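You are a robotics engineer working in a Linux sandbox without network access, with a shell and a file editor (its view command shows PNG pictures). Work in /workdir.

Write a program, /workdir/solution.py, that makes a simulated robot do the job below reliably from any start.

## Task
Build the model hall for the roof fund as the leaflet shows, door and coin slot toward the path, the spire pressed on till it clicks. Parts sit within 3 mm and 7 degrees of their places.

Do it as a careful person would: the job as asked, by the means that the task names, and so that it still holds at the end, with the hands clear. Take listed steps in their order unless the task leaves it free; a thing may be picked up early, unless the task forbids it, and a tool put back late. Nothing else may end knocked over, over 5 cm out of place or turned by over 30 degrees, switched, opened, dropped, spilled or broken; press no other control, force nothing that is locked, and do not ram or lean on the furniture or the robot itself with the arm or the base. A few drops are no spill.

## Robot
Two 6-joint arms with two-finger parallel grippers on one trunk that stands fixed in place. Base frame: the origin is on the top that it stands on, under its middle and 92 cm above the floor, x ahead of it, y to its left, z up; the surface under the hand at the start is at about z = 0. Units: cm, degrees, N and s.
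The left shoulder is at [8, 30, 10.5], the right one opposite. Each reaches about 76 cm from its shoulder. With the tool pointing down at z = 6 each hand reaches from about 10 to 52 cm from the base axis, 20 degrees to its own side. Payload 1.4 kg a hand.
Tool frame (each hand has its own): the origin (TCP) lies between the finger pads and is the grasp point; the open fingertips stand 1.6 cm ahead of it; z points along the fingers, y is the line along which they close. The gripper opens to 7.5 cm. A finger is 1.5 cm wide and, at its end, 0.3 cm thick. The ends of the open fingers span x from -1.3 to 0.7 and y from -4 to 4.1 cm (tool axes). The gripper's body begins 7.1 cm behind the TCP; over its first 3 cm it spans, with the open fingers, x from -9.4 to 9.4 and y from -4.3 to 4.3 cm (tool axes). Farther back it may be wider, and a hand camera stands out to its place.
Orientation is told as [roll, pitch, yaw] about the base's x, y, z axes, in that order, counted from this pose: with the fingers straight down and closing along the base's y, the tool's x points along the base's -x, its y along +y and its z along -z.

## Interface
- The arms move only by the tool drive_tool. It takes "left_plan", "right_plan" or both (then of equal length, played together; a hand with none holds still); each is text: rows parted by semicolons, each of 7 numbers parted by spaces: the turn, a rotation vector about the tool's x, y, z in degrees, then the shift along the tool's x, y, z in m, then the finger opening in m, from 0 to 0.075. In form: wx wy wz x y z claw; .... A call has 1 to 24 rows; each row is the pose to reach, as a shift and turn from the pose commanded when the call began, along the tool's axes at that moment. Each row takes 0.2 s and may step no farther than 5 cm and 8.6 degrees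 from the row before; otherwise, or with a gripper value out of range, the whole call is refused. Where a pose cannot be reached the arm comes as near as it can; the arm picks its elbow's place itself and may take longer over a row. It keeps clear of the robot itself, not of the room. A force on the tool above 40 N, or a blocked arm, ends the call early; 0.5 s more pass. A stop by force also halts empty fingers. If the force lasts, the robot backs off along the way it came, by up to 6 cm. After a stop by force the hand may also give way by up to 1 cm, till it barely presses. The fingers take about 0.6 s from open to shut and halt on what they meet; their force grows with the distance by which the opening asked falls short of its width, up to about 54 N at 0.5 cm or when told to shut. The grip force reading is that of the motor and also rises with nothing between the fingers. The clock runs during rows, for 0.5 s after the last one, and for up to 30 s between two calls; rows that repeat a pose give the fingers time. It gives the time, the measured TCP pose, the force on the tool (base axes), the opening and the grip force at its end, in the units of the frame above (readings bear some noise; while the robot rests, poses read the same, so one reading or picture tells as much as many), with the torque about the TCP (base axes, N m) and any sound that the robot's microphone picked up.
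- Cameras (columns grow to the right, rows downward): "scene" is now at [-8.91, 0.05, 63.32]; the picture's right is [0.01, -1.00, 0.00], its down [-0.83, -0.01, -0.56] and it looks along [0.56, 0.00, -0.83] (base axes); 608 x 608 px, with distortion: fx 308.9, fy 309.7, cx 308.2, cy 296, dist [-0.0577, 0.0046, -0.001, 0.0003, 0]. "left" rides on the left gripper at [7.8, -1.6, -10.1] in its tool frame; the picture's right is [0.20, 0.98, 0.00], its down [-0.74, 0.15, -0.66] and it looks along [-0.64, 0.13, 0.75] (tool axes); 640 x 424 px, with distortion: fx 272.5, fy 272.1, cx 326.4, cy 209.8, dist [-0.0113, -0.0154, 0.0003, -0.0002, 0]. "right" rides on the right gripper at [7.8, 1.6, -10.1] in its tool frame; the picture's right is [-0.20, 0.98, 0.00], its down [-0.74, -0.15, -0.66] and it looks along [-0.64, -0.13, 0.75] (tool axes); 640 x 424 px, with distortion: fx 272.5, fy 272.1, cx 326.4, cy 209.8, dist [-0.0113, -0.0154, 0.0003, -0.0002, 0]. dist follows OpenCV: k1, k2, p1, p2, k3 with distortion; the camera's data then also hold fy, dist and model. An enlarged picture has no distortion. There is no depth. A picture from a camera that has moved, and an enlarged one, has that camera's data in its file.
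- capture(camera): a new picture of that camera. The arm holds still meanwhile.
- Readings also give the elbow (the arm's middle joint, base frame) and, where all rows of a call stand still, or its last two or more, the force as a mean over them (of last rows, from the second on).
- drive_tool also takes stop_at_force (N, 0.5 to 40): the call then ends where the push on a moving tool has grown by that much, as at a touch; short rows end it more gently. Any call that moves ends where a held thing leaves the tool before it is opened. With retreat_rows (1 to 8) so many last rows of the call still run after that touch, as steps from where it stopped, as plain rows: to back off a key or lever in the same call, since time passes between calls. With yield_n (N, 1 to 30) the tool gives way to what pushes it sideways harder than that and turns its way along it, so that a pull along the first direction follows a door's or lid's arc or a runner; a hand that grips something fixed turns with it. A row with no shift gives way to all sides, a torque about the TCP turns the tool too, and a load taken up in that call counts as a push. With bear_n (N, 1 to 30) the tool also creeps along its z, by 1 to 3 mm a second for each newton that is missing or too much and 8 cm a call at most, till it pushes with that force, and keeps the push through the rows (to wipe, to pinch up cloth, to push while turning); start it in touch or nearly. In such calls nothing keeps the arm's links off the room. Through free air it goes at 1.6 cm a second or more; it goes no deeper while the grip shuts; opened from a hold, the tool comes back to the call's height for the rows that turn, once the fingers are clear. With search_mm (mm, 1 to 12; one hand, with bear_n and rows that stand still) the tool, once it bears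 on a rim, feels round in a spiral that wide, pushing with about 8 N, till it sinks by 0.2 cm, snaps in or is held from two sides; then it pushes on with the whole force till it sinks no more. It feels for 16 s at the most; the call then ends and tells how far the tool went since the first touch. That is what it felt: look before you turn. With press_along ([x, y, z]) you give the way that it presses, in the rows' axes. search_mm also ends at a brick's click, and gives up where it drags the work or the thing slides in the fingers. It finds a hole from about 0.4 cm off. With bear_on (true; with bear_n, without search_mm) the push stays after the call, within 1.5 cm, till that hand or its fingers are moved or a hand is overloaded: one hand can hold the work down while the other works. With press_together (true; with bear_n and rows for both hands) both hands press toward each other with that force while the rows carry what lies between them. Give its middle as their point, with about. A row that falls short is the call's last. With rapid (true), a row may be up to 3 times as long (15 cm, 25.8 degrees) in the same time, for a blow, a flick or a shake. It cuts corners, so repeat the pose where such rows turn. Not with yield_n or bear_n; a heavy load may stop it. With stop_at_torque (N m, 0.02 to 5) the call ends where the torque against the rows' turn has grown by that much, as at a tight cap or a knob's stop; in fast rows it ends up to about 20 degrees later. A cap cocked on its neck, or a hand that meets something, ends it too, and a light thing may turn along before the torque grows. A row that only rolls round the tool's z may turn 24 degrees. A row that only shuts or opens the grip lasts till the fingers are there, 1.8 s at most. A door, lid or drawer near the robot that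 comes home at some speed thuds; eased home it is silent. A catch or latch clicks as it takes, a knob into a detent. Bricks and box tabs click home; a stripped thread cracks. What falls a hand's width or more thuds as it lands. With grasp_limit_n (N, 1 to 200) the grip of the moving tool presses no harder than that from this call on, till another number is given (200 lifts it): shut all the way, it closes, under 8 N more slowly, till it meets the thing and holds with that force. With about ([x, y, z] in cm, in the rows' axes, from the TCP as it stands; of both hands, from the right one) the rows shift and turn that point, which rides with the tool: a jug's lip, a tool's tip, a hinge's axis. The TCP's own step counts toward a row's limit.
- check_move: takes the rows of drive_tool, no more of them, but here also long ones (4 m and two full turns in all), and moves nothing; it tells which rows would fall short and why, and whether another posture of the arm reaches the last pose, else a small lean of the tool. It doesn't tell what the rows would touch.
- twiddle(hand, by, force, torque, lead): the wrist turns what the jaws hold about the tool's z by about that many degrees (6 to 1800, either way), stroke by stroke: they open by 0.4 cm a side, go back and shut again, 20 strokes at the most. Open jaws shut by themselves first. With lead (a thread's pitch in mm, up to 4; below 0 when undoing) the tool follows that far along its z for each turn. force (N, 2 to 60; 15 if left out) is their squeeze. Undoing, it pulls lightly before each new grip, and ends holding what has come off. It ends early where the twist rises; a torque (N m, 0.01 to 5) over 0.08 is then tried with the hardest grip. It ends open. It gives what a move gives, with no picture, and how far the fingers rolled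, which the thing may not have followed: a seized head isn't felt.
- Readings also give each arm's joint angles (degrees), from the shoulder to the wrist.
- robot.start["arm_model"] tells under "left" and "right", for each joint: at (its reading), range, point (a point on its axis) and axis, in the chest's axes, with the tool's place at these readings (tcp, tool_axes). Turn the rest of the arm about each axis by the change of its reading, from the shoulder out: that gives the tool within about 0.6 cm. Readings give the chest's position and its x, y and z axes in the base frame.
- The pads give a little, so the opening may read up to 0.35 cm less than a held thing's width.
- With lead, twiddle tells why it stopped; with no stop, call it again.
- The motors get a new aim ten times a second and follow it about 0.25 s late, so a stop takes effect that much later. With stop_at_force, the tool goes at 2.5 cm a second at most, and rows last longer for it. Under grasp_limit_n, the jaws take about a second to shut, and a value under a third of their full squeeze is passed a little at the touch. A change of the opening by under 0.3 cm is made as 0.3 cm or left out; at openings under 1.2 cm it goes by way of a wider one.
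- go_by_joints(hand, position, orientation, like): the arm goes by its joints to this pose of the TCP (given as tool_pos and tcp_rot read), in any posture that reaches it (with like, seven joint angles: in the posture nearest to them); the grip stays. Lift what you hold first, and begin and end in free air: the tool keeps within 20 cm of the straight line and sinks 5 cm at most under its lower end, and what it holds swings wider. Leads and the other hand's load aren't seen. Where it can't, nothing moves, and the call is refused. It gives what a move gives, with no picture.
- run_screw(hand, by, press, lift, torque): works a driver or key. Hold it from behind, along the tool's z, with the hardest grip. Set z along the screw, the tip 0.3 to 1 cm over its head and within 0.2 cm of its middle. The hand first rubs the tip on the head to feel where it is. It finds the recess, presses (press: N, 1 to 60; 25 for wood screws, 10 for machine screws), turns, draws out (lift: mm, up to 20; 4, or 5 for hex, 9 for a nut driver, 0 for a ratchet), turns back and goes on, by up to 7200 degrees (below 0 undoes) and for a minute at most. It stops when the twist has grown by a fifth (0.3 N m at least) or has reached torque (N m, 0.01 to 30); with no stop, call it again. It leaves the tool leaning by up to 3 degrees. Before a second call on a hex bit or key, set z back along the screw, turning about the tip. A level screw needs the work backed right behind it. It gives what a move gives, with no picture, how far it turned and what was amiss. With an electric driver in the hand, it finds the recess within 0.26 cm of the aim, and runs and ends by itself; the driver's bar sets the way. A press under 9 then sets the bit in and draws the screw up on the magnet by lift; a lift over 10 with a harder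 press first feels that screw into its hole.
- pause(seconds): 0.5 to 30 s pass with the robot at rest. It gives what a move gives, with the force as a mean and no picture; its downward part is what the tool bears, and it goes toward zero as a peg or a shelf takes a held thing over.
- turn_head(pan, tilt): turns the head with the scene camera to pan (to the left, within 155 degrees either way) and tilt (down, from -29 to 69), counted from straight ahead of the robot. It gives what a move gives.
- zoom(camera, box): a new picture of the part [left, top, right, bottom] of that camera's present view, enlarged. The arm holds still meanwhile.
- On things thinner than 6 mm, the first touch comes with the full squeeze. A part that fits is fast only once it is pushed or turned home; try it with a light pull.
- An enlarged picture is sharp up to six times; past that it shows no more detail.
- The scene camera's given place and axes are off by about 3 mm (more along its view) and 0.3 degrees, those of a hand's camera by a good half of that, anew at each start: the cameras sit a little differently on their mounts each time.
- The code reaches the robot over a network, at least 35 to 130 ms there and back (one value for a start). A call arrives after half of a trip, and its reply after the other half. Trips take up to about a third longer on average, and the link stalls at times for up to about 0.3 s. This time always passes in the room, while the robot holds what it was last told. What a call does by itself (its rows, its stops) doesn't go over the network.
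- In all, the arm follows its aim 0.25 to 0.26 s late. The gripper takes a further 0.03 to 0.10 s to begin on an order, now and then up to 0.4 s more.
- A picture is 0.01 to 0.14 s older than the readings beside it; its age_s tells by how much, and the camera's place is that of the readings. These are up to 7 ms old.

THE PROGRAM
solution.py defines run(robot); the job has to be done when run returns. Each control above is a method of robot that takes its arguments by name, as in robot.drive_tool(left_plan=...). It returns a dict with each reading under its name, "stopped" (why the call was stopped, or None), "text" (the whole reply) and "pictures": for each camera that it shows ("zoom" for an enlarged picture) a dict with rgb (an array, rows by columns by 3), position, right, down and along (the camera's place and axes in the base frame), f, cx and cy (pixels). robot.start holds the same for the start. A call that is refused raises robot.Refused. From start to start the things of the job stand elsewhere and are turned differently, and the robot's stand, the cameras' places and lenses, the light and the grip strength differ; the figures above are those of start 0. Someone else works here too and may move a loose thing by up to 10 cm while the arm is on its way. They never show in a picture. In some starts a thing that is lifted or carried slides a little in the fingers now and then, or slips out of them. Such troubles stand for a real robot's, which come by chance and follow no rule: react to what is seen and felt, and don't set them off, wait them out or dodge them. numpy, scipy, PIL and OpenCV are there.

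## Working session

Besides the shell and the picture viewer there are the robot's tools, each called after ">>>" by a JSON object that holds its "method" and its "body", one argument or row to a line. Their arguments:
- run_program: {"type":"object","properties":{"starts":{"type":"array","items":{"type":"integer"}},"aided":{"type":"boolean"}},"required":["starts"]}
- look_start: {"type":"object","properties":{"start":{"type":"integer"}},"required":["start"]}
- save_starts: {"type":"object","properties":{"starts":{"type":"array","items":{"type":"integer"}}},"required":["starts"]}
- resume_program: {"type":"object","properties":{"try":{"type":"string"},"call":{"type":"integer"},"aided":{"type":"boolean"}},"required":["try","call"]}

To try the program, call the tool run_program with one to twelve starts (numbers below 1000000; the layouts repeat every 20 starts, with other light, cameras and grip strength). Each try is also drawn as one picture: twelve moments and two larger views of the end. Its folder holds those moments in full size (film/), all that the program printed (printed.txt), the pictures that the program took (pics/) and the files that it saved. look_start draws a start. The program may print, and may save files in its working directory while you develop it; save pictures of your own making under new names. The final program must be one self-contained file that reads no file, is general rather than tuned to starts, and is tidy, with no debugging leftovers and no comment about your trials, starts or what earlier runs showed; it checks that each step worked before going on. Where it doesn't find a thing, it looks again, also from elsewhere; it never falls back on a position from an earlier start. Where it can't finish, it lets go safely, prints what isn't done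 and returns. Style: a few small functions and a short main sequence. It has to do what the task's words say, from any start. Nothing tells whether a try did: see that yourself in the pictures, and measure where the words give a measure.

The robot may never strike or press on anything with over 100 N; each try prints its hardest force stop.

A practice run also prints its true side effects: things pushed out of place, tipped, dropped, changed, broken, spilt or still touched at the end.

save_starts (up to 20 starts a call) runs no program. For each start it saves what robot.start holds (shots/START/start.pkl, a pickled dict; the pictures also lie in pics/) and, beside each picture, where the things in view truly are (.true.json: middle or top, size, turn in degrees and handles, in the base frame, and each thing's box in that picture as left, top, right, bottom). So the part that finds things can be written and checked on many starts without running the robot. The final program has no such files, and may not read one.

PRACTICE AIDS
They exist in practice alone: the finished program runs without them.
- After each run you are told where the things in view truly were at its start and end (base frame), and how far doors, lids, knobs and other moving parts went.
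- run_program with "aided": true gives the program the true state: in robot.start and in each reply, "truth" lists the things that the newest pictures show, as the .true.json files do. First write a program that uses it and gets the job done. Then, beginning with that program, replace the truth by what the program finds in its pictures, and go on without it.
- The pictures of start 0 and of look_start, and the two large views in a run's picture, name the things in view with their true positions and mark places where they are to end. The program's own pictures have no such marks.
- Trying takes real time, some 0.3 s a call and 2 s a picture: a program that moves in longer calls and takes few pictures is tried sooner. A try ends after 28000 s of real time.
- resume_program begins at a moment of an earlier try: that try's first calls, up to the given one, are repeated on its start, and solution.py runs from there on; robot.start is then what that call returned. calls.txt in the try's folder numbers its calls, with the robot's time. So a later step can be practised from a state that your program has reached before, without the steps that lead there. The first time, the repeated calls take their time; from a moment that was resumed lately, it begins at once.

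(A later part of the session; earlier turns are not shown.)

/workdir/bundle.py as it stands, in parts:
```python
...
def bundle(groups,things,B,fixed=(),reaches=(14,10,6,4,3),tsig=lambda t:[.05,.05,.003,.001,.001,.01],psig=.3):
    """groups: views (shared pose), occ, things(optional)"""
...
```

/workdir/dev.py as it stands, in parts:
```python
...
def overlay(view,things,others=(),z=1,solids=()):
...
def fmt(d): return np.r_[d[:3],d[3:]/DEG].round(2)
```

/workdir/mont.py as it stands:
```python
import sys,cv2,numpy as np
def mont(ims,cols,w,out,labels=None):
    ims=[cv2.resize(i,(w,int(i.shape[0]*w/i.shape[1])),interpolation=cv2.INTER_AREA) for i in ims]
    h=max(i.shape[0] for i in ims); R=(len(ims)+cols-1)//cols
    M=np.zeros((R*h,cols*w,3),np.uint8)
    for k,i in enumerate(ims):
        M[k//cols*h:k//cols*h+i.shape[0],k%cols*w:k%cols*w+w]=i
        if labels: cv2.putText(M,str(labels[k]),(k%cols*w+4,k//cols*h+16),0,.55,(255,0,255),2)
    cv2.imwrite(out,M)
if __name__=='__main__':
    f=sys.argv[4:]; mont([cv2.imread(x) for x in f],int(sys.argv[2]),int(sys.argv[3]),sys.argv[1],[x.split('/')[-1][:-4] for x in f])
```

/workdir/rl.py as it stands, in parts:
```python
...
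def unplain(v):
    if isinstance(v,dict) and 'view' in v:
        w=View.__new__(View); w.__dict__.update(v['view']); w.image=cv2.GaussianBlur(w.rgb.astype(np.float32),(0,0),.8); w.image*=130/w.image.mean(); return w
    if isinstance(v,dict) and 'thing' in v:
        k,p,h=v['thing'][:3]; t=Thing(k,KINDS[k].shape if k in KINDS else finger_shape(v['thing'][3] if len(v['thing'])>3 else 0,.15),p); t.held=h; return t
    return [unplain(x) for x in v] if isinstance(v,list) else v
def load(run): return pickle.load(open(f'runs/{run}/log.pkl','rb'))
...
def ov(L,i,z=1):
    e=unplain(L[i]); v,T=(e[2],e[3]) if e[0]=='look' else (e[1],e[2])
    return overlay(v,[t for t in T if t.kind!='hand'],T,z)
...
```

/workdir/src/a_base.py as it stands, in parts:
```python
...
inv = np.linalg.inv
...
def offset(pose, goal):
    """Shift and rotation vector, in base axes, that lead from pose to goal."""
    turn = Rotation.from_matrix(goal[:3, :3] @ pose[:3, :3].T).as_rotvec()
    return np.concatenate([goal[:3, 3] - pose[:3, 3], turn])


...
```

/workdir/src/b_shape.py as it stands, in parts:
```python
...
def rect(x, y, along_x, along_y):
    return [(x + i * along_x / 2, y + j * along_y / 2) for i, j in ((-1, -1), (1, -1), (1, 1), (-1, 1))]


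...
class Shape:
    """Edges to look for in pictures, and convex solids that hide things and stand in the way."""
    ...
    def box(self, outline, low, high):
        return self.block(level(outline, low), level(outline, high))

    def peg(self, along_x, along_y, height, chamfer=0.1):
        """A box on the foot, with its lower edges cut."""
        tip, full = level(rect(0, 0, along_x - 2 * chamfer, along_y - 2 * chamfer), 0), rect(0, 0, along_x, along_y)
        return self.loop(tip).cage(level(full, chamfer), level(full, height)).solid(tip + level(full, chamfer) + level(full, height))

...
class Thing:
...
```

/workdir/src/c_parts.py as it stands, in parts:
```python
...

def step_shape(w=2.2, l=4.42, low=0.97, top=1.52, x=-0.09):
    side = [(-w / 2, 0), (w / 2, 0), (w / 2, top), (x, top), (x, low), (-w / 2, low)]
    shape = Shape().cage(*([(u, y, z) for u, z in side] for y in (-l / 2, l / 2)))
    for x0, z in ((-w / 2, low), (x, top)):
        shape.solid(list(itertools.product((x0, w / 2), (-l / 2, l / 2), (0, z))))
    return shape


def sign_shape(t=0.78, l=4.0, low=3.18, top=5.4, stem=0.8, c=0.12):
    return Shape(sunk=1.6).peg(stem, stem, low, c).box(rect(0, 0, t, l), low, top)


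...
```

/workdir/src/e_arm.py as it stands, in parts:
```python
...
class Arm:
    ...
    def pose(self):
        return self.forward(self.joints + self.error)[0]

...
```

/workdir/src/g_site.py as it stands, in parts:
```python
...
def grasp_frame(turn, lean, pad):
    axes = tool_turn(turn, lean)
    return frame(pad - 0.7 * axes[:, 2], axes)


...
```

```bash
cd /workdir; cat src/h_work.py src/i_place.py src/j_main.py; cat devrun.py devlog.py mk.sh rl.py sm.py tplan.py
```

```text
# ---------------------------------------------------------------- picking

KIT = ["roof", "long wall", "door wall"] + ["short wall"] * 2 + ["post"] * 4 + ["tower", "step", "chimney", "spire", "tree", "sign"]
BUILT_IN = np.array([0.03, 0.03, 0.01, 0.2 * DEG, 0.2 * DEG, 1 * DEG])


def find_loose(site):
    """Finds the parts that are not built in yet, with the arms out of the way."""
    for arm in site.arms:
        site.park(arm)
    view, white = site.survey()
    site.loose = [part for part in site.loose if agreement([view], [part], site.standing) > 0.55]
    kinds = list(KIT)
    for thing in site.standing[1:]:
        kinds.remove(thing.kind)
    site.loose += find_parts(view, white, site.board, site.ground, kinds, site.standing)
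    LOG.append(("survey", view, [copy_of(t, t.pose) for t in site.standing])) #dev


def shoulder_turn(arm, drop):
    """The turn of the shoulder that lowers the hand by drop."""
    return -drop / arm.forward(arm.joints)[1][2, 1]


def spot(site, arm, part, doubt=1.0, close=False):
    views = site.look(arm, doubt, part.outline if close else None)
    if site.refit(arm, views, part, KINDS[part.kind].standing * (1, 1, 1, 1, 1, 0.2), (5, 3, 2)) < 0.55:
        raise Trouble(f"the {part.kind} is not where it was")


def pick(site, arm, part, grasp, width):
    rise = clear_height(part, grasp)
    above = arm.posture(raised(part.pose @ grasp, rise))
    arm.recall(above)
    site.swing(arm, above - arm.error - SHOULDER * 4 * DEG, min(width + 1.6, 7.5))
    spot(site, arm, part, doubt=7)
    arm.glide(raised(part.pose @ grasp, rise), pace=0.8)
    spot(site, arm, part, close=True)
    arm.glide(raised(part.pose @ grasp, 0.1), pace=0.5)
    for _ in range(3):
        spot(site, arm, part)
        miss = offset(np.eye(4), inv(arm.pose) @ part.pose @ grasp)
        LOG.append(("grasp miss", miss)) #dev
        if norm(miss[:3] / (0.25, 0.15, 0.25)) < 1:
            break
        goal = arm.reach(part.pose @ grasp)
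        arm.settle(goal - SHOULDER * shoulder_turn(arm, 0.6))
        arm.dip(goal[1])
    arm.grip(0)
    if not width - 0.45 < arm.width < width + 0.45:
        raise Trouble(f"the fingers did not close on the {part.kind}")
    arm.hold = arm.first_hold = twist(miss * (1, 0, 1, 0, 1, 0), np.zeros(3)) @ inv(grasp)
    arm.part, part.held = part, True
    arm.glide(raised(arm.pose, part.shape.sunk + 1), pace=0.3)


# ---------------------------------------------------------------- placing

class Seat:
    """A place for a kind of part on a built one; depth is the way from the first touch to home."""

    def __init__(self, kind, base, place, depth, yaw=0):
        self.kind, self.base, self.place, self.depth, self.yaw = kind, base, place, depth, yaw

    def turned(self, angle):
        return Seat(self.kind, self.base, self.place, self.depth, self.yaw + angle)

    def alike(self):
        return [self.turned(angle) for angle in range(0, 360, max(KINDS[self.kind].period, 30))]

    def nominal(self, site):
        return next(thing for thing in site.built if thing.kind == self.base).pose @ upright(*self.place, self.yaw)

    def mates(self, site):
        """The built parts that guide this one, but for the plate."""
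        if self.kind.endswith("wall"):
            posts = [thing for thing in site.built if thing.kind == "post"]
            return sorted(posts, key=lambda post: norm(post.pose[:2, 3] - self.nominal(site)[:2, 3]))[:2]
        return [thing for thing in site.built[1:] if thing.kind == self.base]

    def pose(self, site):
        pose = self.nominal(site)
        if self.kind.endswith("wall"):
            one, other = (apply(inv(pose) @ post.pose, (0, 0, 8)) for post in self.mates(site))
            pose = pose @ upright(*(one + other)[:2] / 2, 0, -(one[0] - other[0]) / (one[1] - other[1]) / DEG)
        return pose


def sight(site, arm, seat, doubt=1.0, close=False):
    """Looks at the held part and its seat; gives the part's pose at the mouth of the seat."""
    mouth, corners = raised(seat.pose(site), seat.depth), np.vstack(arm.part.shape.corners)
    views = site.look(arm, doubt, np.vstack([apply(arm.load, corners), apply(raised(mouth, -0.6), corners)]) if close else None)
    for mate in seat.mates(site) if close else []:
        site.refit(arm, views, mate, BUILT_IN, (3, 2))
    site.check_hold(arm, views)
    return raised(seat.pose(site), seat.depth)


def side_miss(arm, mouth):
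    """How far the held part's foot would miss the mouth if the shoulder lowered it."""
    turn = shoulder_turn(arm, arm.load[2, 3] - mouth[2, 3])
    there = arm.forward(arm.joints + arm.error + SHOULDER * turn)[0] @ arm.hold
    corners = np.vstack(arm.part.shape.corners)
    foot = corners[corners[:, 2] < 0.01] * (KINDS[arm.part.kind].period > 1)
    LOG.append(("miss", offset(there, mouth), arm.load[2, 3] - mouth[2, 3])) #dev
    return norm((apply(there, foot) - apply(mouth, foot))[:, :2], axis=1).max()


def line_up(site, arm, seat, bias):
    """Brings the held part over the mouth of its seat, so that the shoulder alone can put it in."""
    for _ in range(5):
        mouth = bias @ sight(site, arm, seat, close=True)
        height, miss = arm.load[2, 3] - mouth[2, 3], side_miss(arm, mouth)
        if miss < 0.07 and height < 1.5:
            break
        if miss > 0.4 or not 0.35 < height < 1.5:
            arm.settle(arm.reach(mouth @ inv(arm.hold)) - SHOULDER * shoulder_turn(arm, 1.0))
        for _ in range(3):
            if side_miss(arm, mouth) > 0.045:
                arm.settle(arm.trim(mouth), WRIST)
    return mouth


def enter(site, arm, seat):
    """Gets the held part's foot into its seat. Where it stalls on the rim, that shows how deep in the picture it truly is."""
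    bias, way = np.eye(4), min(seat.depth, 0.6)
    for _ in range(5):
        mouth = line_up(site, arm, seat, bias)
        arm.dip(arm.joints[1] + shoulder_turn(arm, arm.load[2, 3] - mouth[2, 3] + way), 0.3 * DEG)
        mouth = sight(site, arm, seat, close=True)
        sunk, ray = mouth[2, 3] - arm.load[2, 3], arm.load[:3, 3] - (arm.pose @ arm.mount)[:3, 3]
        LOG.append(("entered", offset(mouth, arm.load))) #dev
        if sunk > 0.7 * way - 0.12:
            return
        bias = frame(ray / ray[2] * np.clip(0.05 - sunk, -0.15, 0.15))
        arm.dip(arm.joints[1] - shoulder_turn(arm, 0.9))
    raise Trouble(f"the {seat.kind} did not go into its place")


def lower(site, arm, seat):
    """Slides the held part home."""
    for _ in range(7):
        height = arm.load[2, 3] - seat.pose(site)[2, 3]
        if height < 0.08:
            return
        arm.glide(raised(seat.pose(site), max(height - 2.2, -0.2)) @ inv(arm.hold), pace=0.2)
        sight(site, arm, seat)
        LOG.append(("lowered", offset(seat.pose(site), arm.load))) #dev
        if arm.load[2, 3] - seat.pose(site)[2, 3] > height - 0.1:
            return


def release(site, arm, width):
    """Opens the fingers, lifts them clear and sees where the part has come to rest."""
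    part, grasp = arm.part, inv(arm.hold)
    arm.drive([arm.joints - SAG] * 2)
    part.pose = arm.load
    arm.part, part.held = None, False
    arm.grip(width + 1)
    arm.glide(raised(arm.pose, clear_height(part, grasp)), pace=0.3)
    return site.refit(arm, site.look(arm, 1, part.outline), part, [0.2, 0.2, 0.2, 2 * DEG, 2 * DEG, 4 * DEG])


def place(site, arm, seat, width):
    part, over = arm.part, lambda height: raised(seat.pose(site), seat.depth + height) @ inv(arm.hold)
    site.check_hold(arm, site.look(arm))
    above = arm.posture(over(1.0))
    arm.recall(above)
    site.swing(arm, above - arm.error - SHOULDER * 5 * DEG)
    sight(site, arm, seat, doubt=7)
    arm.glide(over(1.0), pace=0.5)
    enter(site, arm, seat)
    lower(site, arm, seat)
    if seat.kind == "spire":
        press(site, arm)
    found = release(site, arm, width)
    miss = offset(seat.nominal(site), part.pose)
    LOG.append(("placed " + seat.kind, found, miss)) #dev
    if found < 0.4 or norm(miss[:2]) > 0.3:
        raise Trouble(f"the {seat.kind} does not sit in its place")


def press(site, arm):
    down = arm.forward(arm.command)[0][:3, :3].T @ (0, 0, -1)
    arm.drive([arm.command] * 20, bear_n=28, press_along=down.tolist())
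    LOG.append(("pressed", arm.reply["text"])) #dev
    arm.command = arm.joints.copy()


# ---------------------------------------------------------------- the leaflet's steps

FRONT, BACK = HOUSE_X - POST_X, HOUSE_X + POST_X
LEAFLET = [Seat("post", "plate", (x, y, 0.6), 1.4, yaw) for x, y, yaw in
           ((BACK, -POST_Y, 180), (BACK, POST_Y, -90), (FRONT, -POST_Y, 90), (FRONT, POST_Y, 0))] + [
    Seat("short wall", "plate", (HOUSE_X, POST_Y, 2), 6.6, 90),
    Seat("short wall", "plate", (HOUSE_X, -POST_Y, 2), 6.6, 90),
    Seat("long wall", "plate", (BACK, 0, 2), 6.6),
    Seat("door wall", "plate", (FRONT, 0, 2), 6.6),
    Seat("step", "plate", (-3.05, 0, 1.5), 0.5),
    Seat("roof", "plate", (HOUSE_X, 0, 7.8), 0.8),
    Seat("chimney", "roof", (2.6, -5.2, 4.2), 1.0),
    Seat("tower", "roof", (0, 0, 5.39), 1.0),
    Seat("spire", "tower", (0, 0, 3.8), 1.0),
    Seat("tree", "plate", (-5.6, 6.6, 0.5), 1.5),
    Seat("sign", "plate", (-5.6, -6.6, 0.5), 1.5)]


def plan_for(site, parts, seats):
    plan = best_plan(site, parts, [seat.pose(site) for seat in seats], seats[0].depth)
    return plan and plan[:-1] + (seats[plan[-1]],)


def detour(site, parts, seat):
    """A plan that sets a part down where it can be taken anew for its seat, or None."""
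    rest = Seat("step", "plate", (-6.2, 0, 2), 0) if seat.kind == "step" else seat
    plans = []
    for angle in (0, 90, -90):
        first = plan_for(site, parts, [rest.turned(angle)])
        if first:
            part, pose = first[1], first[1].pose
            part.pose = first[-1].pose(site)
            second = plan_for(site, [part], seat.alike())
            part.pose = pose
            if second:
                plans.append((first[0] + second[0], first))
    return min(plans, key=lambda plan: plan[0])[1] if plans else None


def transfer(site, plan):
    _, part, arm, grasp, width, seat = plan
    site.park(arm.other)
    pick(site, arm, part, grasp, width)
    place(site, arm, seat, width)
    return part


def fit_in(site, seat):
    parts = [part for part in site.loose if part.kind == seat.kind]
    if not parts:
        raise Trouble(f"no {seat.kind} was found")
    plan = plan_for(site, parts, seat.alike())
    if plan is None:
        first = detour(site, parts, seat)
        plan = first and plan_for(site, [transfer(site, first)], seat.alike())
    if plan is None:
        raise Trouble(f"no way was found to bring the {seat.kind} to its place")
    part = transfer(site, plan)
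    site.loose.remove(part)
    site.built.append(part)


def recover(site):
    """Lets go, gets the hands clear and looks for the parts anew."""
    for arm in site.arms:
        if arm.part:
            raise Trouble("stuck with a part") #dev
        if norm(arm.joints - PARKED) > 10 * DEG:
            arm.grip(min(max(arm.opening, arm.width + 1), 7.5))
            arm.glide(raised(arm.pose, 2))
    find_loose(site)


def build(site, seat):
    for _ in range(4):
        try:
            return fit_in(site, seat)
        except Trouble as trouble:
            print(trouble)
            LOG.append(("trouble", str(trouble))) #dev
            recover(site)
    raise Trouble(f"the {seat.kind} could not be built in")


def begin(site):
    for arm in site.arms:
        arm.anchor(arm.joints - SHOULDER * 20 * DEG)
        arm.anchor(PARKED)
    site.robot.turn_head(pan=0, tilt=55)
    find_loose(site)

def run(robot):
    site = Site(robot)
    todo = PARTS.get(robot.start["head pan, tilt"][0], range(15))
    try:
        begin(site)
        if 11 in todo and 9 not in todo:
            roof = [p for p in site.loose if p.kind == "roof"][0]; site.loose.remove(roof); site.built.append(roof)
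        for number in todo:
            LOG.append(("step", number, max(a.reply["t"] for a in site.arms)))
            build(site, LEAFLET[number])
        for arm in site.arms: site.park(arm)
    except Exception:
        print(traceback.format_exc()[-200:])
    dump()


import pickle, time, traceback
def dump():
    plain = lambda v: {"view": {k: x for k, x in v.__dict__.items() if k != "image"}} if isinstance(v, View) else {"thing": (v.kind, v.pose, v.held, 2 * np.abs(v.shape.corners[0][:, 1]).min() + 0.3)} if isinstance(v, Thing) else [plain(x) for x in v] if isinstance(v, (list, tuple)) else v
    pickle.dump(plain(LOG), open("log.pkl", "wb"))
#!/bin/bash
cd /workdir; (cat src/[a-z]_*.py devlog.py devrun.py; echo "PARTS = ${1:-dict()}") > solution.py; python3 -c "import ast;ast.parse(open('solution.py').read())"; python3 -m pyflakes solution.py 2>/dev/null | head
from dev import *
def unplain(v):
    if isinstance(v,dict) and 'view' in v:
        w=View.__new__(View); w.__dict__.update(v['view']); w.image=cv2.GaussianBlur(w.rgb.astype(np.float32),(0,0),.8); w.image*=130/w.image.mean(); return w
    if isinstance(v,dict) and 'thing' in v:
        k,p,h=v['thing'][:3]; t=Thing(k,KINDS[k].shape if k in KINDS else finger_shape(v['thing'][3] if len(v['thing'])>3 else 0,.15),p); t.held=h; return t
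    return [unplain(x) for x in v] if isinstance(v,list) else v
def load(run): return pickle.load(open(f'runs/{run}/log.pkl','rb'))
def show(L,a=0,b=None):
    for i,e in list(enumerate(L))[a:b]:
        k=e[0]
        if k=='drive': print(i,'drive',e[1][0],len(e[2]),'q',(e[3]/DEG).round(1),'q-c',((e[3]-e[2][-1])/DEG).round(2),'w',e[4],'F',e[5],e[6] or '')
        elif k=='look': print(i,'look f=%d found %.2f'%(e[2]['view']['f'],e[4]),'err',(e[6]/DEG).round(2))
        elif k=='refit': print(i,'  refit',e[1],'%.2f'%e[3],fmt(e[4]))
        elif k=='plan': print(i,'PLAN',round(e[1],2),e[2] and (e[2][:2],'lean %.0f'%(np.arcsin(-e[2][2][2,0])/DEG)))
        elif k in('find','survey','show'): pass
        else: print(i,k,*[fmt(x) if isinstance(x,np.ndarray) and x.shape==(6,) else np.round(x,3) if not isinstance(x,str) else x for x in e[1:]])
def ov(L,i,z=1):
    e=unplain(L[i]); v,T=(e[2],e[3]) if e[0]=='look' else (e[1],e[2])
    return overlay(v,[t for t in T if t.kind!='hand'],T,z)
def sheet(L,idx,cols=3,w=640,raw=False,out='pics/m.png'): mont([unplain(L[i][2]).rgb[...,::-1].copy() if raw else ov(L,i) for i in idx],cols,w,out,idx)
if __name__=='__main__': show(load(sys.argv[1]),*map(int,sys.argv[2:]))
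def sheet2(L,idx,cols=2,w=900):
    """overlay with the refits that follow each look"""
    ims=[]
    for i in idx:
        while L[i][0]!='look': i-=1
        e=unplain(L[i]); v,T=e[2],e[3]; j=i+1
        while L[j][0] in('refit','look') and not(L[j][0]=='look' and j>i+1):
            if L[j][0]=='refit':
                p=min([t for t in T if t.kind==L[j][1].replace('held ','')],key=lambda t:norm(t.pose[:3,3]-L[j][2][:3,3])); p.pose=L[j][2]
            j+=1
        ims.append(overlay(v,[t for t in T if t.kind!='hand'],T,w/640))
    mont(ims,cols,w,'pics/m.png',idx)
from rl import *
def summary(run,full=False):
    L=load(run); print('==',run); zoom=False; first=True; n=0; row=''
    for i,e in enumerate(L):
        k=e[0]
        if k=='step': print('%d STEP %d t=%.0f'%(i,e[1],e[2]))
        elif k=='look': zoom=e[2]['view']['f']>300
        elif k=='drive':
            n+=len(e[2])==18
            if e[6]: print(i,'  STOP',e[6][:110])
        elif k=='grasp miss': gm=e[1]; first=True; n=0
        elif k=='refit' and e[1].startswith('held'):
            h=e
            if zoom and first: first=False; full and print(i,'  %s %.2f'%(e[1],e[3]),fmt(e[4]),'gm',fmt(gm)[:3])
        elif k=='entered' and (full or e[1][2]>-.3): print(i,'  entered',fmt(e[1]),'settles',n)
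        elif k=='lowered' and full: print(i,'  lowered',fmt(e[1]))
        elif k.startswith('placed'): print(i,' ',k,'%.2f'%e[1],fmt(e[2]))
        elif k=='trouble': print(i,'  TROUBLE',e[1][:120])
        elif k=='pressed': print(i,'  pressed',[l for l in e[1].split('\n') if any(w in l for w in('ound','lick','force','stop','bear'))])
if __name__=='__main__':
    for r in sys.argv[2:]: summary(sys.argv[1]+'_start'+r.rstrip('f'),r.endswith('f'))
from dev import *
def layout(off):
    class R: start=pickle.load(open('shots/0/start.pkl','rb'))
    S=Site(R); S.ground=2; S.board=np.array([[19.2,36.6],[19.2,-25.9],[53,-25.9],[53,36.6]])+off
    mk=lambda k,x,y:Thing(k,KINDS[k].shape,upright(x+off[0],y+off[1],2))
    S.plate=mk('plate',29.3,5.2); S.built=[S.plate]
    S.loose=[mk(*a) for a in [('post',23.8,-9.8),('post',23.8,-15.3),('post',29.3,-9.8),('post',29.3,-15.3),('door wall',23.8,25.2),('long wall',29.8,25.2),('short wall',35.8,21.2),('short wall',35.8,30.7),('roof',44.3,-15.3),('tower',45.8,31.2),('chimney',45.8,19.2),('step',45.8,11.2),('sign',23.8,-21.8),('tree',30.3,-21.8),('spire',45.8,25.2)]]
    return S
def fake(S,plan):
    c,p,a,g,w,seat=plan; ang=lambda P:(np.arctan2(-P[0,1],P[1,1])/DEG).round(); P=seat.pose(S)
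    print('   %-10s %.2f %s lean %.0f yaw %.0f->%.0f'%(p.kind,c,a.side,np.arcsin(-g[2,0])/DEG,ang(p.pose@g),ang(P@g)),(a.posture(p.pose@g)/DEG).round()[3:],(a.posture(P@g)/DEG).round()[3:],'%.1fs'%(time.time()-t))
    p.pose=P; return p
if __name__=='__main__':
  import dev
  dev.transfer=fake
  for off in eval(sys.argv[1]):
    S=layout(np.array(off)); print(off)
    for seat in LEAFLET[slice(*map(int,sys.argv[2:] or [15]))]:
        t=time.time(); fit_in(S,seat)
```

```bash
cd /workdir; python3 rl.py 012_start2 0 80 | cut -c1-170; cat dev.py; cat b2.py
```

```text
16 step 8 4.2
17 PLAN 2.59 (['step', 'left'], 'lean 20')
18 drive l 4 q [-24.8 -25.3  83.5  61.5  89.9   0.5] q-c [ 0.13 -0.06  0.29 -0.68  0.08  0.06] w 7.49 F [-0.3  1.4 -0.5] 
19 drive l 18 q [27.2 24.3 84.7 49.6 98.1 25.1] q-c [-0.08 -0.86  1.16  0.63 -0.88 -0.62] w 6.02 F [-7.3  4.3 -1.9] 
20 look f=272 found 0.93 err [ 0.14  1.47 -1.57  2.34 -0.33 -0.45]
21   refit step 0.94 [ 0.   -0.   -0.   -0.01 -0.02  0.22]
22 drive l 7 q [27.1 27.5 85.3 46.7 98.8 26.1] q-c [-0.01 -0.22  0.18  0.06 -0.6  -0.29] w 6.02 F [-4.   2.5 -1.6] 
23 look f=272 found 0.87 err [ 0.09  1.44 -1.74  2.61 -0.68 -0.6 ]
24 look f=1079 found 0.87 err [ 0.09  1.44 -1.74  2.61 -0.68 -0.6 ]
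25   refit step 0.85 [ 0.01  0.   -0.01  0.03 -0.11 -0.02]
26 drive l 6 q [27.3 27.9 87.4 44.  99.4 26.3] q-c [ 0.06 -0.29  0.18  0.1  -0.39 -0.23] w 6.02 F [-3.3  1.2 -1. ] 
27 look f=272 found 0.85 err [-0.03  1.58 -1.89  2.71 -0.52 -0.54]
28   refit step 0.71 [ 0.01  0.   -0.   -0.01  0.03  0.15]
29 grasp miss [ 0.15  0.03  0.36 -0.35  0.18 -0.22]
30 drive l 18 q [27.3 27.5 88.  43.7 99.4 26.5] q-c [-0.01  0.23  0.51  0.05 -0.26 -0.11] w 6.02 F [-2.6  1.7 -1.5] 
31 drive l 6 q [27.3 28.  88.1 43.6 99.3 26.5] q-c [-0.05 -1.31  0.28 -0.11 -0.1  -0.03] w 6.02 F [-4.4  2.7 -0.3] 
32 look f=272 found 0.88 err [-0.01  1.53 -1.81  2.65 -0.32 -0.46]
33   refit step 0.75 [ 0.   -0.   -0.    0.    0.03 -0.13]
34 grasp miss [-0.13 -0.05  0.08 -0.09 -0.04  0.1 ]
35 drive l 4 q [27.3 28.  88.  43.6 99.4 26.5] q-c [ 0.01 -1.27  0.23 -0.09 -0.06 -0.  ] w 4.32 F [-3.6  3.2  1.6] 
36 drive l 7 q [27.3 27.9 86.6 45.6 99.4 26.5] q-c [ 0.02  0.47  0.47 -0.08  0.02  0.01] w 4.32 F [ 2.1 -0.8 -1.1] 
37 look f=272 found 0.94 err [-0.1   1.66 -1.84  2.65 -0.44 -0.5 ]
38   refit held step 0.82 [-0.14  0.    0.17 -0.05  0.31  0.01]
39 drive l 4 q [27.2 15.5 86.2 45.9 99.5 26.5] q-c [-0.1   0.93 -0.4   0.31  0.11 -0.01] w 4.32 F [ 4.4 -1.9  1.5] 
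40 drive l 11 q [ 55.1  -1.9 111.6  48.9 105.7  53.2] q-c [-0.23 -0.66 -0.3  -0.85 -1.09 -0.76] w 4.32 F [1.5 0.  2.5] 
41 look f=272 found 0.92 err [-0.34  1.14 -0.02  1.22 -0.03 -0.93]
42   refit held step 0.81 [-0.14  0.01  0.17 -0.11  0.44  0.02]
43 drive l 9 q [ 55.7   4.  110.7  51.2 106.1  54.5] q-c [-0.02  0.02  0.43  0.18 -0.44  0.03] w 4.32 F [-2.   3.6 -2.2] 
44 look f=272 found 0.92 err [-0.17  1.39 -0.32  1.44  0.15 -0.66]
45 look f=1080 found 0.92 err [-0.17  1.39 -0.32  1.44  0.15 -0.66]
46   refit held step 0.80 [-0.27 -0.03  0.41 -0.09 -1.16  0.06]
47 miss [ 0.05 -0.1  -0.   -1.33  0.31 -0.02] 0.776
48 miss [ 0.05 -0.1  -0.   -1.33  0.31 -0.02] 0.776
49 drive l 18 q [ 55.8   4.  110.7  50.9 106.   54.5] q-c [ 0.09  0.15  0.19 -0.03 -0.16 -0.09] w 4.32 F [-0.2  0.4 -0.4] 
50 miss [ 0.04  0.06 -0.   -1.06  0.37  0.13] 0.789
51 drive l 18 q [ 55.8   4.1 110.6  51.2 106.1  54.6] q-c [ 0.03  0.16  0.16  0.16 -0.23 -0.03] w 4.32 F [-0.9  0.9 -1.8] 
52 miss [ 0.07 -0.01 -0.   -1.25  0.34  0.02] 0.793
53 drive l 18 q [ 55.8   4.  110.6  51.  106.3  54.7] q-c [-0.01  0.12  0.19 -0.01 -0.17  0.06] w 4.32 F [ 0.7 -1.  -1.8] 
54 look f=272 found 0.92 err [-0.26  1.37 -0.31  1.39  0.13 -0.71]
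55 look f=1070 found 0.92 err [-0.26  1.37 -0.31  1.39  0.13 -0.71]
56   refit held step 0.79 [-0.26 -0.04  0.4  -0.12 -1.1   0.05]
57 miss [-0.05  0.02 -0.   -1.17  0.49 -0.18] 0.844
58 drive l 15 q [ 55.7   6.2 110.7  50.9 106.2  54.6] q-c [-0.07 -1.66  0.27 -0.08 -0.11 -0.08] w 4.32 F [-3.5  6.4  1.4] 
59 look f=272 found 0.67 err [-0.24  1.32 -0.44  1.46  0.17 -0.69]
60 look f=1080 found 0.67 err [-0.24  1.32 -0.44  1.46  0.17 -0.69]
61   refit held step 0.78 [ 0.03 -0.02 -0.15 -0.02  2.13  0.09]
62 entered [-0.56  0.01  0.14  1.47  3.07  0.13]
63 drive l 10 q [ 55.8   4.7 110.6  51.  106.2  54.7] q-c [0.03 1.53 0.09 0.07 0.05 0.07] w 4.32 F [ 2.1 -2.  -1.7] 
64 look f=272 found 0.93 err [-0.22  1.45 -0.35  1.43  0.19 -0.71]
65 look f=1080 found 0.93 err [-0.22  1.45 -0.35  1.43  0.19 -0.71]
66   refit held step 0.74 [-0.08 -0.01  0.06 -0.14  0.92  0.02]
67 miss [ 0.14 -0.02 -0.01 -1.34 -1.63 -0.22] 0.558
68 miss [ 0.14 -0.02 -0.01 -1.34 -1.63 -0.22] 0.558
69 drive l 18 q [ 55.8   4.7 110.6  50.8 106.5  54.4] q-c [ 0.06  0.17  0.19  0.1  -0.18 -0.02] w 4.32 F [ 0.2  0.9 -1.3] 
70 miss [ 0.04 -0.   -0.01 -1.44 -1.33  0.06] 0.569
71 drive l 18 q [ 55.8   4.8 110.5  50.8 106.5  54.5] q-c [ 0.01  0.17  0.14  0.13 -0.21  0.02] w 4.32 F [-1.2  1.  -0.4] 
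72 miss [ 0.01  0.01 -0.01 -1.46 -1.28 -0.03] 0.59
73 look f=272 found 0.93 err [-0.28  1.38 -0.31  1.38  0.13 -0.74]
74 look f=1081 found 0.93 err [-0.28  1.38 -0.31  1.38  0.13 -0.74]
75   refit held step 0.77 [-0.27 -0.04  0.4  -0.14 -1.    0.02]
76 miss [-0.4   0.07 -0.   -1.03  0.87 -0.02] 0.373
77 drive l 18 q [ 55.6   2.5 111.6  50.4 105.4  54.5] q-c [0.05 0.15 0.34 0.12 0.03 0.08] w 4.32 F [ 0.   0.3 -0.8] 
78 miss [-0.02 -0.04  0.   -0.13  0.15 -0.06] 1.003
79 drive l 18 q [ 55.6   2.5 111.6  50.4 105.3  54.5] q-c [ 0.    0.11  0.22  0.18 -0.08  0.13] w 4.32 F [ 0.1 -0.1 -0.5] 
import glob,pickle,sys,json,time
exec(''.join(open(f).read() for f in sorted(glob.glob('/workdir/src/[a-z]_*.py'))))
from mont import mont
np.set_printoptions(precision=3,suppress=True,linewidth=200)
def overlay(view,things,others=(),z=1,solids=()):
    im=cv2.resize(view.rgb[...,::-1],None,fx=z,fy=z,interpolation=cv2.INTER_CUBIC)
    P,D=edge_points(view,things,others,spacing=5/z)
    for u in view.project(P): cv2.circle(im,tuple(np.round(((u+.5)*z-.5)*16).astype(int)),12,(255,0,255),-1,cv2.LINE_AA,4)
    for t in solids:
        for c in t.shape.corners:
            u=(view.project(apply(t.pose,c))+.5)*z-.5
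            cv2.polylines(im,[cv2.convexHull(np.clip(u,-3000,3000).astype(np.int32))],True,(0,255,255),1,cv2.LINE_AA)
    return im
def read_pose(r,h): return frame(r[h+'_tool_pos'],Rotation.from_euler('xyz',r[h+'_tcp_rot'],degrees=True).as_matrix()@np.diag([-1.,1,-1]))
def fmt(d): return np.r_[d[:3],d[3:]/DEG].round(2)
from rl import *
from bundle import bundle
import functools
B={'post':post_shape,'roof':roof_shape,'tower':tower_shape,'chimney':chimney_shape,'step':step_shape,'sign':sign_shape,'tree':tree_shape,'spire':spire_shape,
 'door wall':functools.partial(wall_shape,10.1,(-1,1),True),'short wall':functools.partial(wall_shape,6.3,(0,))}
fix={'post':['a','d','g','top'],'roof':['hl','hw'],'tower':['a'],'chimney':['a'],'sign':['l'],'tree':['r0'],'spire':['r'],'door wall':['dl'],'short wall':['dl'],'step':['l']}
ims=[]
for st in (0,2,6,7,8):
    L=load(f'010_start{st}')
    S=[i for i,e in enumerate(L) if e[0]=='show']
    for k in range(0,len(S),3):
        kind=L[S[k]][1]
        if len(sys.argv)>1 and kind not in sys.argv[1:]: continue
        t=Thing(kind,B[kind](),np.eye(4)); t.held=True; groups=[]; hand=Thing('hand',finger_shape(0),frame((0,0,99)))
        looks=[i for i in range(S[k]) if L[i][0]=='look'][-2:]
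        for i in looks if kind!='door wall' else looks[:0]:
            e=unplain(L[i]); p=[x for x in e[3] if x.held and x.kind==kind][0].pose; hand=e[3][-1]; v=e[2]; v.pose=inv(p)@v.pose
            hand.pose=inv(p)@hand.pose; hand.shape=finger_shape(KINDS[kind].grips[0][1] if kind!='sign' else .8,.1)
            v.pose=inv(fit([v],[t],[hand],t.pose,[.2]*3+[.03]*3)[0])@v.pose; groups.append(dict(views=[v],occ=[hand]))
        for i in [i for i in S[k:k+3] if (kind,i)!=('post',74)]:
            e=unplain(L[i]); v=e[2]; v.pose=inv(e[3])@v.pose; t.held=True
            P,D=edge_points(v,[t],[hand]); maps=edge_maps(v,2.); mid=P.mean(0); best=None
            for _ in range(1):
              for r in itertools.product((-3,0,3),repeat=3):
                for dz in (-1,0,1):
                    M=twist(np.r_[unit(mid-v.pose[:3,3])*dz,np.radians(r)],mid); sh,sc=best_shift(v,maps,apply(M,P),D@M[:3,:3].T,130,3)
                    if best is None or sc>best[0]: best=(sc,sh,M)
            sc,sh,M=best; z=apply(inv(v.pose),mid)[2]; M=frame(v.pose[:3,:2]@sh*z/v.f)@M; v.pose=inv(M)@v.pose
            mv,f=fit([v],[t],[hand],frame(mid),[1]*3+[.05]*3,(12,8,4,2)); v.pose=inv(mv)@v.pose; print(kind,i,round(f,2),end='; ')
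            groups.append(dict(views=[v],occ=[hand]))
        bundle(groups,[t],B,fixed=[(kind,n) for n in fix[kind]],reaches=(14,8,5,3),tsig=lambda t:[1e-4]*6,psig=.4)
        ims+=[overlay(g['views'][0],[t],g['occ'],1,g['occ'])[92 if g['views'][0].size[1]>500 else 0:][:424,:608] for g in groups[1:4] if 1]
mont(ims,4,470,'pics/m.png')
```

```bash
cd /workdir; python3 -c "
from rl import *
L=load('012_start2')
ims=[unplain(L[i][2]).rgb[...,::-1].copy() for i in (24,45,60)]+[ov(L,i) for i in (24,45,60)]
mont(ims,3,640,'pics/m.png')
"; cat bundle.py
```

```text
from dev import *
import inspect,functools
from scipy.optimize import least_squares
def samples(view,thing,others):
    eye=view.pose[:3,3]; lines=thing.shape.lines(apply(inv(thing.pose),eye))
    ends=view.project(apply(thing.pose,lines)); n=np.floor(np.minimum(norm(ends[:,1]-ends[:,0],axis=1),900)/7+.5).astype(int)
    li=np.repeat(np.arange(len(lines)),n); fr=np.concatenate([(np.arange(k)+.5)/k for k in n if k] or [np.zeros(0)])
    loc=lines[li,0]+(lines[li,1]-lines[li,0])*fr[:,None]; P=apply(thing.pose,loc); D=unit(lines[li,1]-lines[li,0])@thing.pose[:3,:3].T
    k=view.shows(view.project(P))&(thing.held|(loc[:,2]>=thing.shape.sunk))
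    k[k]=~hidden(P[k],eye,others)
    return li[k],fr[k],P[k],D[k]
def measure(view,P,D,reach):
    global edge_points
    import dev
    old=dev.edge_points; dev.edge_points=lambda *a:(P,D)
    e=Edges(view,[],[],reach); dev.edge_points=old
    g,w=e.errors(np.eye(4),reach/2)
    return e.pixels+g[:,None]*e.normals,e.normals,np.sqrt(np.minimum(w*2,1))
def bundle(groups,things,B,fixed=(),reaches=(14,10,6,4,3),tsig=lambda t:[.05,.05,.003,.001,.001,.01],psig=.3):
    """groups: views (shared pose), occ, things(optional)"""
    kinds=sorted({t.kind for t in things})
    names=[(k,n,p.default) for k in kinds for n,p in inspect.signature(B[k]).parameters.items() if isinstance(p.default,float) and (k,n) not in fixed]
    x=np.r_[[d for _,_,d in names],np.zeros(6*len(groups)+6*len(things)+2)]; x0=x.copy(); n0=len(names); n1=n0+6*len(groups)
    sig=np.r_[[psig]*n0,np.tile([1,1,1,.1,.1,.1],len(groups)),np.concatenate([tsig(t) for t in things]),1,1]
    G0=[g['views'][0].pose.copy() for g in groups]; T0=[t.pose.copy() for t in things]
    solid=Shape.solid; cache={}
    def setx(x,full):
        Shape.solid=solid if full else (lambda s,p:s)
        S={}
        for k in kinds:
            a={n:v for (kk,n,_),v in zip(names,x) if kk==k}; key=(k,full,tuple(a.values()))
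            if key not in cache: cache[key]=B[k](**a)
            S[k]=cache[key]
        Shape.solid=solid
        for i,t in enumerate(things): t.shape=S[t.kind]; t.pose=twist(x[n1+6*i:n1+6*i+6],T0[i][:3,3])@T0[i]
        for i,g in enumerate(groups):
            M=twist(x[n0+6*i:n0+6*i+6],G0[i][:3,3])@G0[i]
            for v in g['views']: v.pose=M
    for reach in reaches:
        setx(x,True); obs=[]
        for gi,g in enumerate(groups):
            ts=g.get('things',things)
            for v in g['views']:
                for t in ts:
                    li,fr,P,D=samples(v,t,ts+g['occ'])
                    if len(li)>3: obs.append((v,t,li,fr,gi)+measure(v,P,D,reach if v.f>400 else max(2,reach//3)))
        def one(o):
            v,t,li,fr,gi,uv,nn,w=o
            l=t.shape.lines(apply(inv(t.pose),v.pose[:3,3])); P=apply(t.pose,l[li,0]+(l[li,1]-l[li,0])*fr[:,None])
            return ((v.project(P)+xx[-2:]-uv)*nn).sum(1)*w
        for it in range(2):
            xx=x; setx(x,False); R=[one(o) for o in obs]; st=np.cumsum([0]+[len(r) for r in R]); J=np.zeros((st[-1],len(x)),'f4')
            for j in range(len(x)):
                xx=x.copy(); xx[j]+=1e-3; setx(xx,False)
                for k,o in enumerate(obs):
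                    if (j<n0 and o[1].kind==names[j][0]) or (n0<=j<n1 and o[4]==(j-n0)//6) or (n1<=j<len(x)-2 and o[1] is things[(j-n1)//6]) or j>=len(x)-2:
                        J[st[k]:st[k+1],j]=(one(o)-R[k])/1e-3
            r=np.concatenate(R); d=np.zeros(len(x)); J=J.astype('f8')
            for _ in range(6):
                w=1/(1+((r+J@d)/(reach/5))**2); H=(J.T*w)@J+np.diag(sig**-2.)
                d=-np.linalg.solve(H,(J.T*w)@r+(x-x0)/sig**2)
            x=x+d
        print(reach,len(r),np.median(np.abs(r)))
    setx(x,True); sd=np.sqrt(np.diag(inv(H)))
    for k in kinds: print(k,' '.join(f'{n}={v:.3f}'+('?' if s>.03 else '') for (kk,n,_),v,s in zip(names,x,sd) if kk==k))
    print('pix',x[-2:])
if __name__=='__main__':
    from meas import groups,things,B
    for g,p in zip(groups,pickle.load(open('poses.pkl','rb'))):
        for o in g['occ']: o.pose=p@inv(g['given'])@o.pose
        for v in g['views']: v.pose=p
    bundle(groups,things,B,fixed=[('plate',k) for k in('px','py','hx')],tsig=lambda t:[.05,.05,.003,.001,.001,.01] if t.kind not in('door','long','short') else [.05,.05,.02,.001,.03,.01])
    for t in things[:0]: print(t.kind,t.pose[:3,3],Rotation.from_matrix(t.pose[:3,:3]).as_rotvec(degrees=True).round(1))
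    V=[(v,g) for g in groups for v in g['views'][1:]]
    mont([overlay(V[i][0],things,things+V[i][1]['occ']) for i in (9,10,1)],3,600,'pics/m.png')
```

View /workdir/pics/m.png

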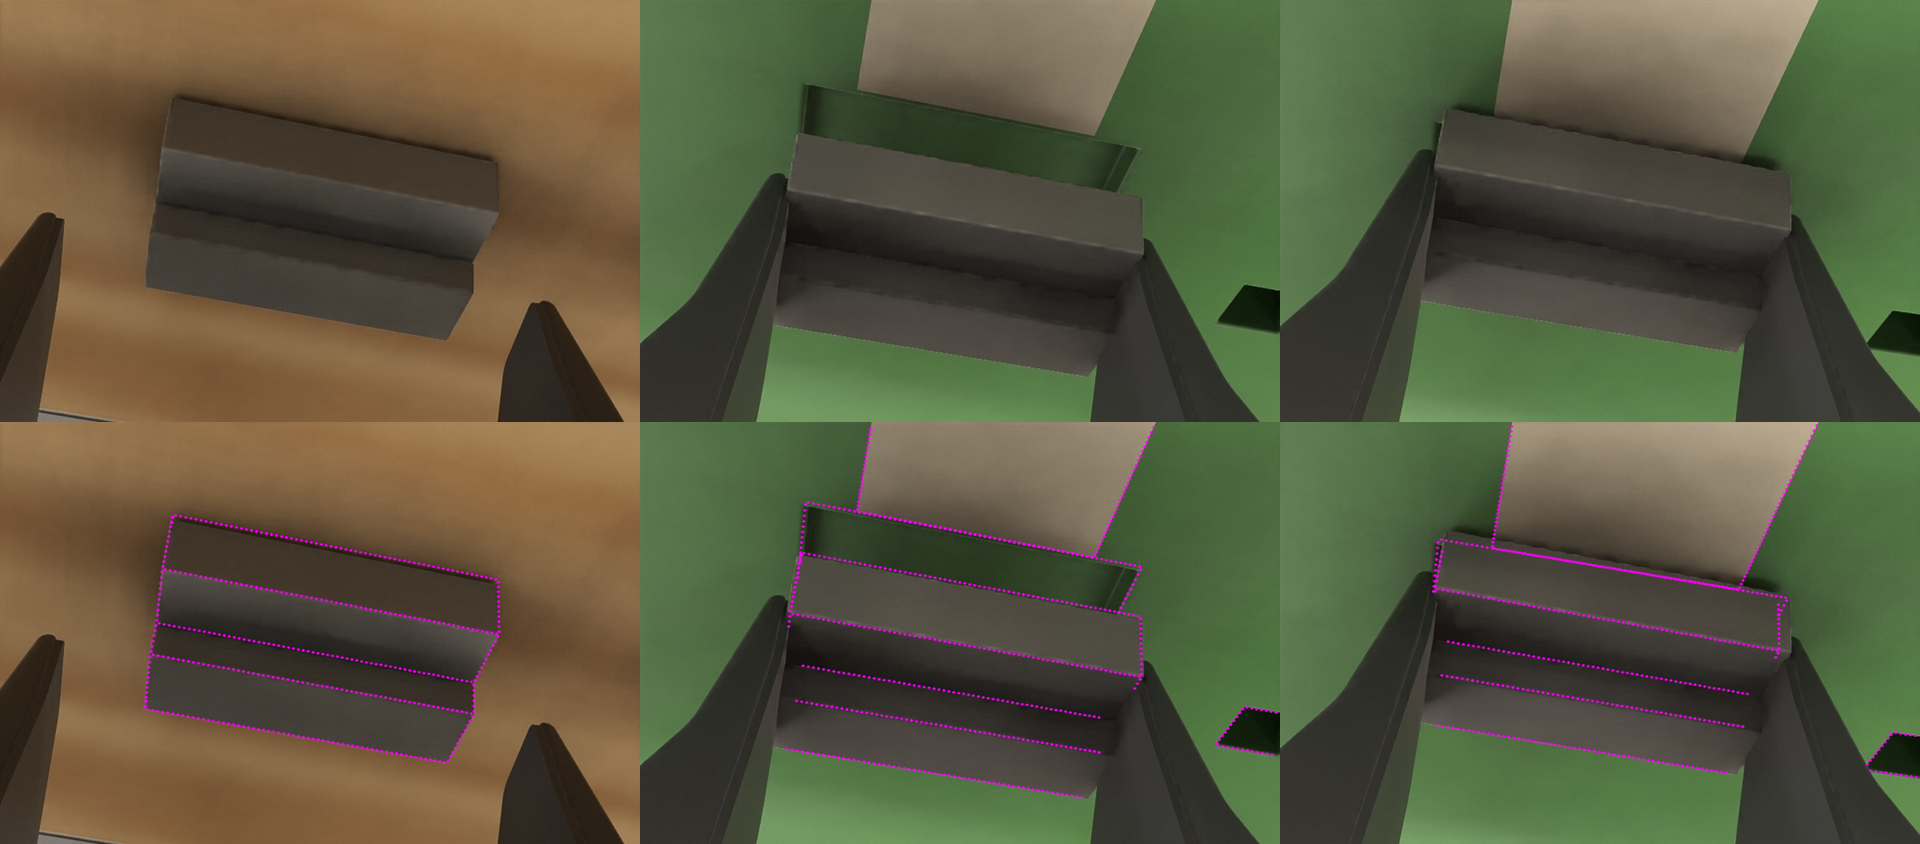

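```bash
cd /workdir; python3 - <<'E'
import re
s=open('src/c_parts.py').read()
old=s[s.index('def step_shape'):s.index('def sign_shape')]
new='''def step_shape(w=2.2, l=4.4, low=1.0, top=1.6, x=0.0, c=0.12):
    return Shape().peg(w, l, low, c).box(rect((x + w / 2) / 2, 0, w / 2 - x, l), low, top)


'''
open('src/c_parts.py','w').write(s.replace(old,new))
E
cat > b3.py <<'E'
from rl import *
from bundle import bundle
L=load('012_start2')
B={'step':step_shape,'plate':plate_shape}
t=Thing('step',step_shape(),np.eye(4)); t.held=True; groups=[]
for i in (24,45,55,74):
    e=unplain(L[i]); p=[x for x in e[3] if x.kind=='step'][0].pose; hand=e[3][-1]; v=e[2]
    if i==24: p=L[25][2]
    else: p=L[i+1][2]
    v.pose=inv(p)@v.pose; hand.pose=inv(p)@hand.pose
    groups.append(dict(views=[v],occ=[hand],p=p,v0=v.pose.copy(),hand=hand))
bundle(groups,[t],B,fixed=[('step','l')],reaches=(10,6,4,3),tsig=lambda t:[1e-4]*6,psig=.2)
for g in groups:
    M=g['v0']@inv(g['views'][0].pose)  # true part pose in old part frame
    print((g['p']@M)[:3,3], 'in hand', (inv(g['hand'].pose)@M)[:3,3], fmt(offset(np.eye(4),g['p']@M))[3:])
print(inv(grasp_frame(0,20,np.array((-.15,0,1.85))))[:3,3])
mont([overlay(g['views'][0],[t],g['occ'],1.5) for g in groups[:2]],2,960,'pics/m.png')
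E
python3 b3.py
```

```text
10 1216 0.809164686754186
6 1264 0.20596683825432582
4 1269 0.18457450239699008
3 1271 0.17966284750826758
step w=2.081 low=0.924 top=1.480 x=-0.045 c=0.003
pix [-0.087 -0.059]
[45.345 10.69   1.68 ] in hand [0.9   0.21  3.867] [-0.66 -2.93 -0.59]
[25.32   4.718  4.736] in hand [ 0.39  -0.018  2.437] [ 0.01 -0.64 -0.18]
[25.427  4.588  4.8  ] in hand [ 0.399 -0.021  2.426] [-0.23 -0.91  0.01]
[25.542  4.59   4.478] in hand [ 0.397 -0.019  2.429] [ 0.43 -0.8  -0.04]
[0.492 0.    2.49 ]
```

View /workdir/pics/m.png

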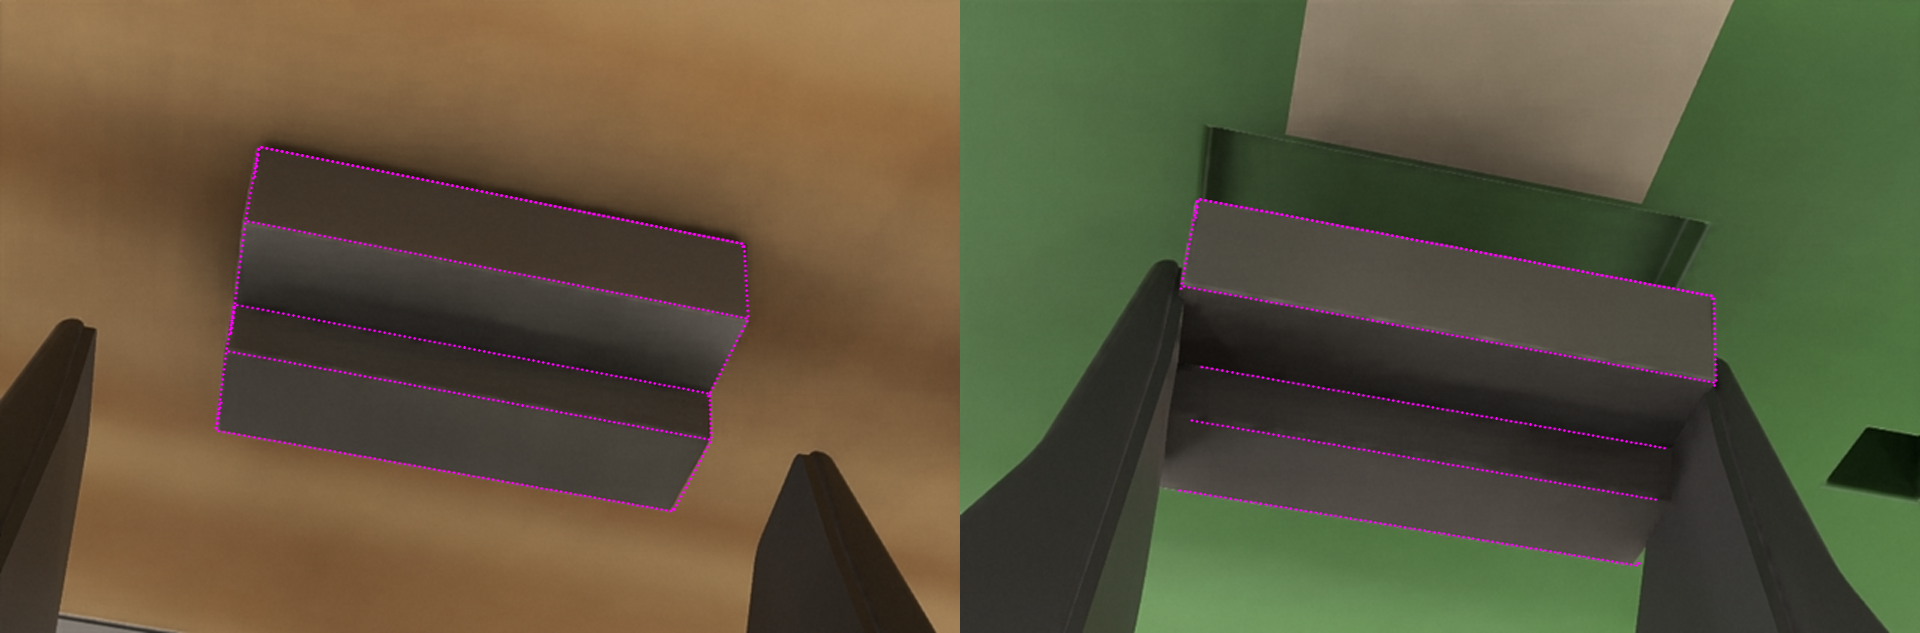

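```bash
cd /workdir; sed -i "s/fixed=\[('step','l')\]/fixed=[('step',k) for k in sys.argv[1:]]/" b3.py; python3 b3.py l w top c | tail -8;  python3 b3.py l top c | tail -8; python3 b3.py l w top | tail -8; grep -o '"name": "[^"]*step[^}]*}' shots/2/pics/*scene*.true.json | head -2; python3 - <<'E'
import json,glob
for f in glob.glob('/workdir/shots/2/pics/*scene*.true.json'):
    for t in json.load(open(f)):
        if isinstance(t,dict): print({k:v for k,v in t.items() if k!='box'})
        else: print(t)
E
```

```text
3 1220 0.17422095911758276
step low=1.034 x=-0.051
pix [ 0.081 -0.04 ]
[45.59  10.696  1.335] in hand [0.787 0.223 4.275] [ 0.78 -1.02  0.83]
[25.62   4.713  4.397] in hand [ 0.224 -0.022  2.858] [0.22 0.51 0.12]
[25.729  4.576  4.462] in hand [ 0.233 -0.033  2.847] [-0.07  0.24  0.26]
[25.846  4.585  4.138] in hand [ 0.229 -0.026  2.852] [0.47 0.33 0.03]
[0.492 0.    2.49 ]
3 1266 0.18052535423256555
step w=2.068 low=1.043 x=-0.044
pix [-0.117  0.003]
[45.321 10.678  1.586] in hand [0.954 0.199 3.948] [-1.16 -3.02 -1.17]
[25.332  4.723  4.612] in hand [ 0.421 -0.012  2.558] [-0.01 -0.94 -0.21]
[25.44   4.592  4.676] in hand [ 0.429 -0.016  2.546] [-0.34 -1.21 -0.13]
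[25.556  4.596  4.354] in hand [ 0.428 -0.015  2.55 ] [ 0.3  -1.1  -0.21]
[0.492 0.    2.49 ]
3 1242 0.17016783015780712
step low=1.052 x=-0.054 c=0.180
pix [-0.018 -0.122]
[45.328 10.697  1.525] in hand [0.969 0.218 4.007] [-0.31  0.18 -0.25]
[25.376  4.722  4.551] in hand [ 0.401 -0.013  2.631] [ 0.05  1.25 -0.12]
[25.479  4.589  4.618] in hand [ 0.413 -0.02   2.615] [-0.21  1.    0.04]
[25.601  4.595  4.292] in hand [ 0.407 -0.015  2.623] [ 0.3   1.07 -0.21]
[0.492 0.    2.49 ]
"name": "door step", "centre": [45.8, 11.2, 2.8], "size": [4.4, 2.2, 1.6], "yaw": -90.0, "tilt": 0, "foot_top_z": [2.0, 3.6], "box": [302, 270, 319, 282]}
time_s
things
```

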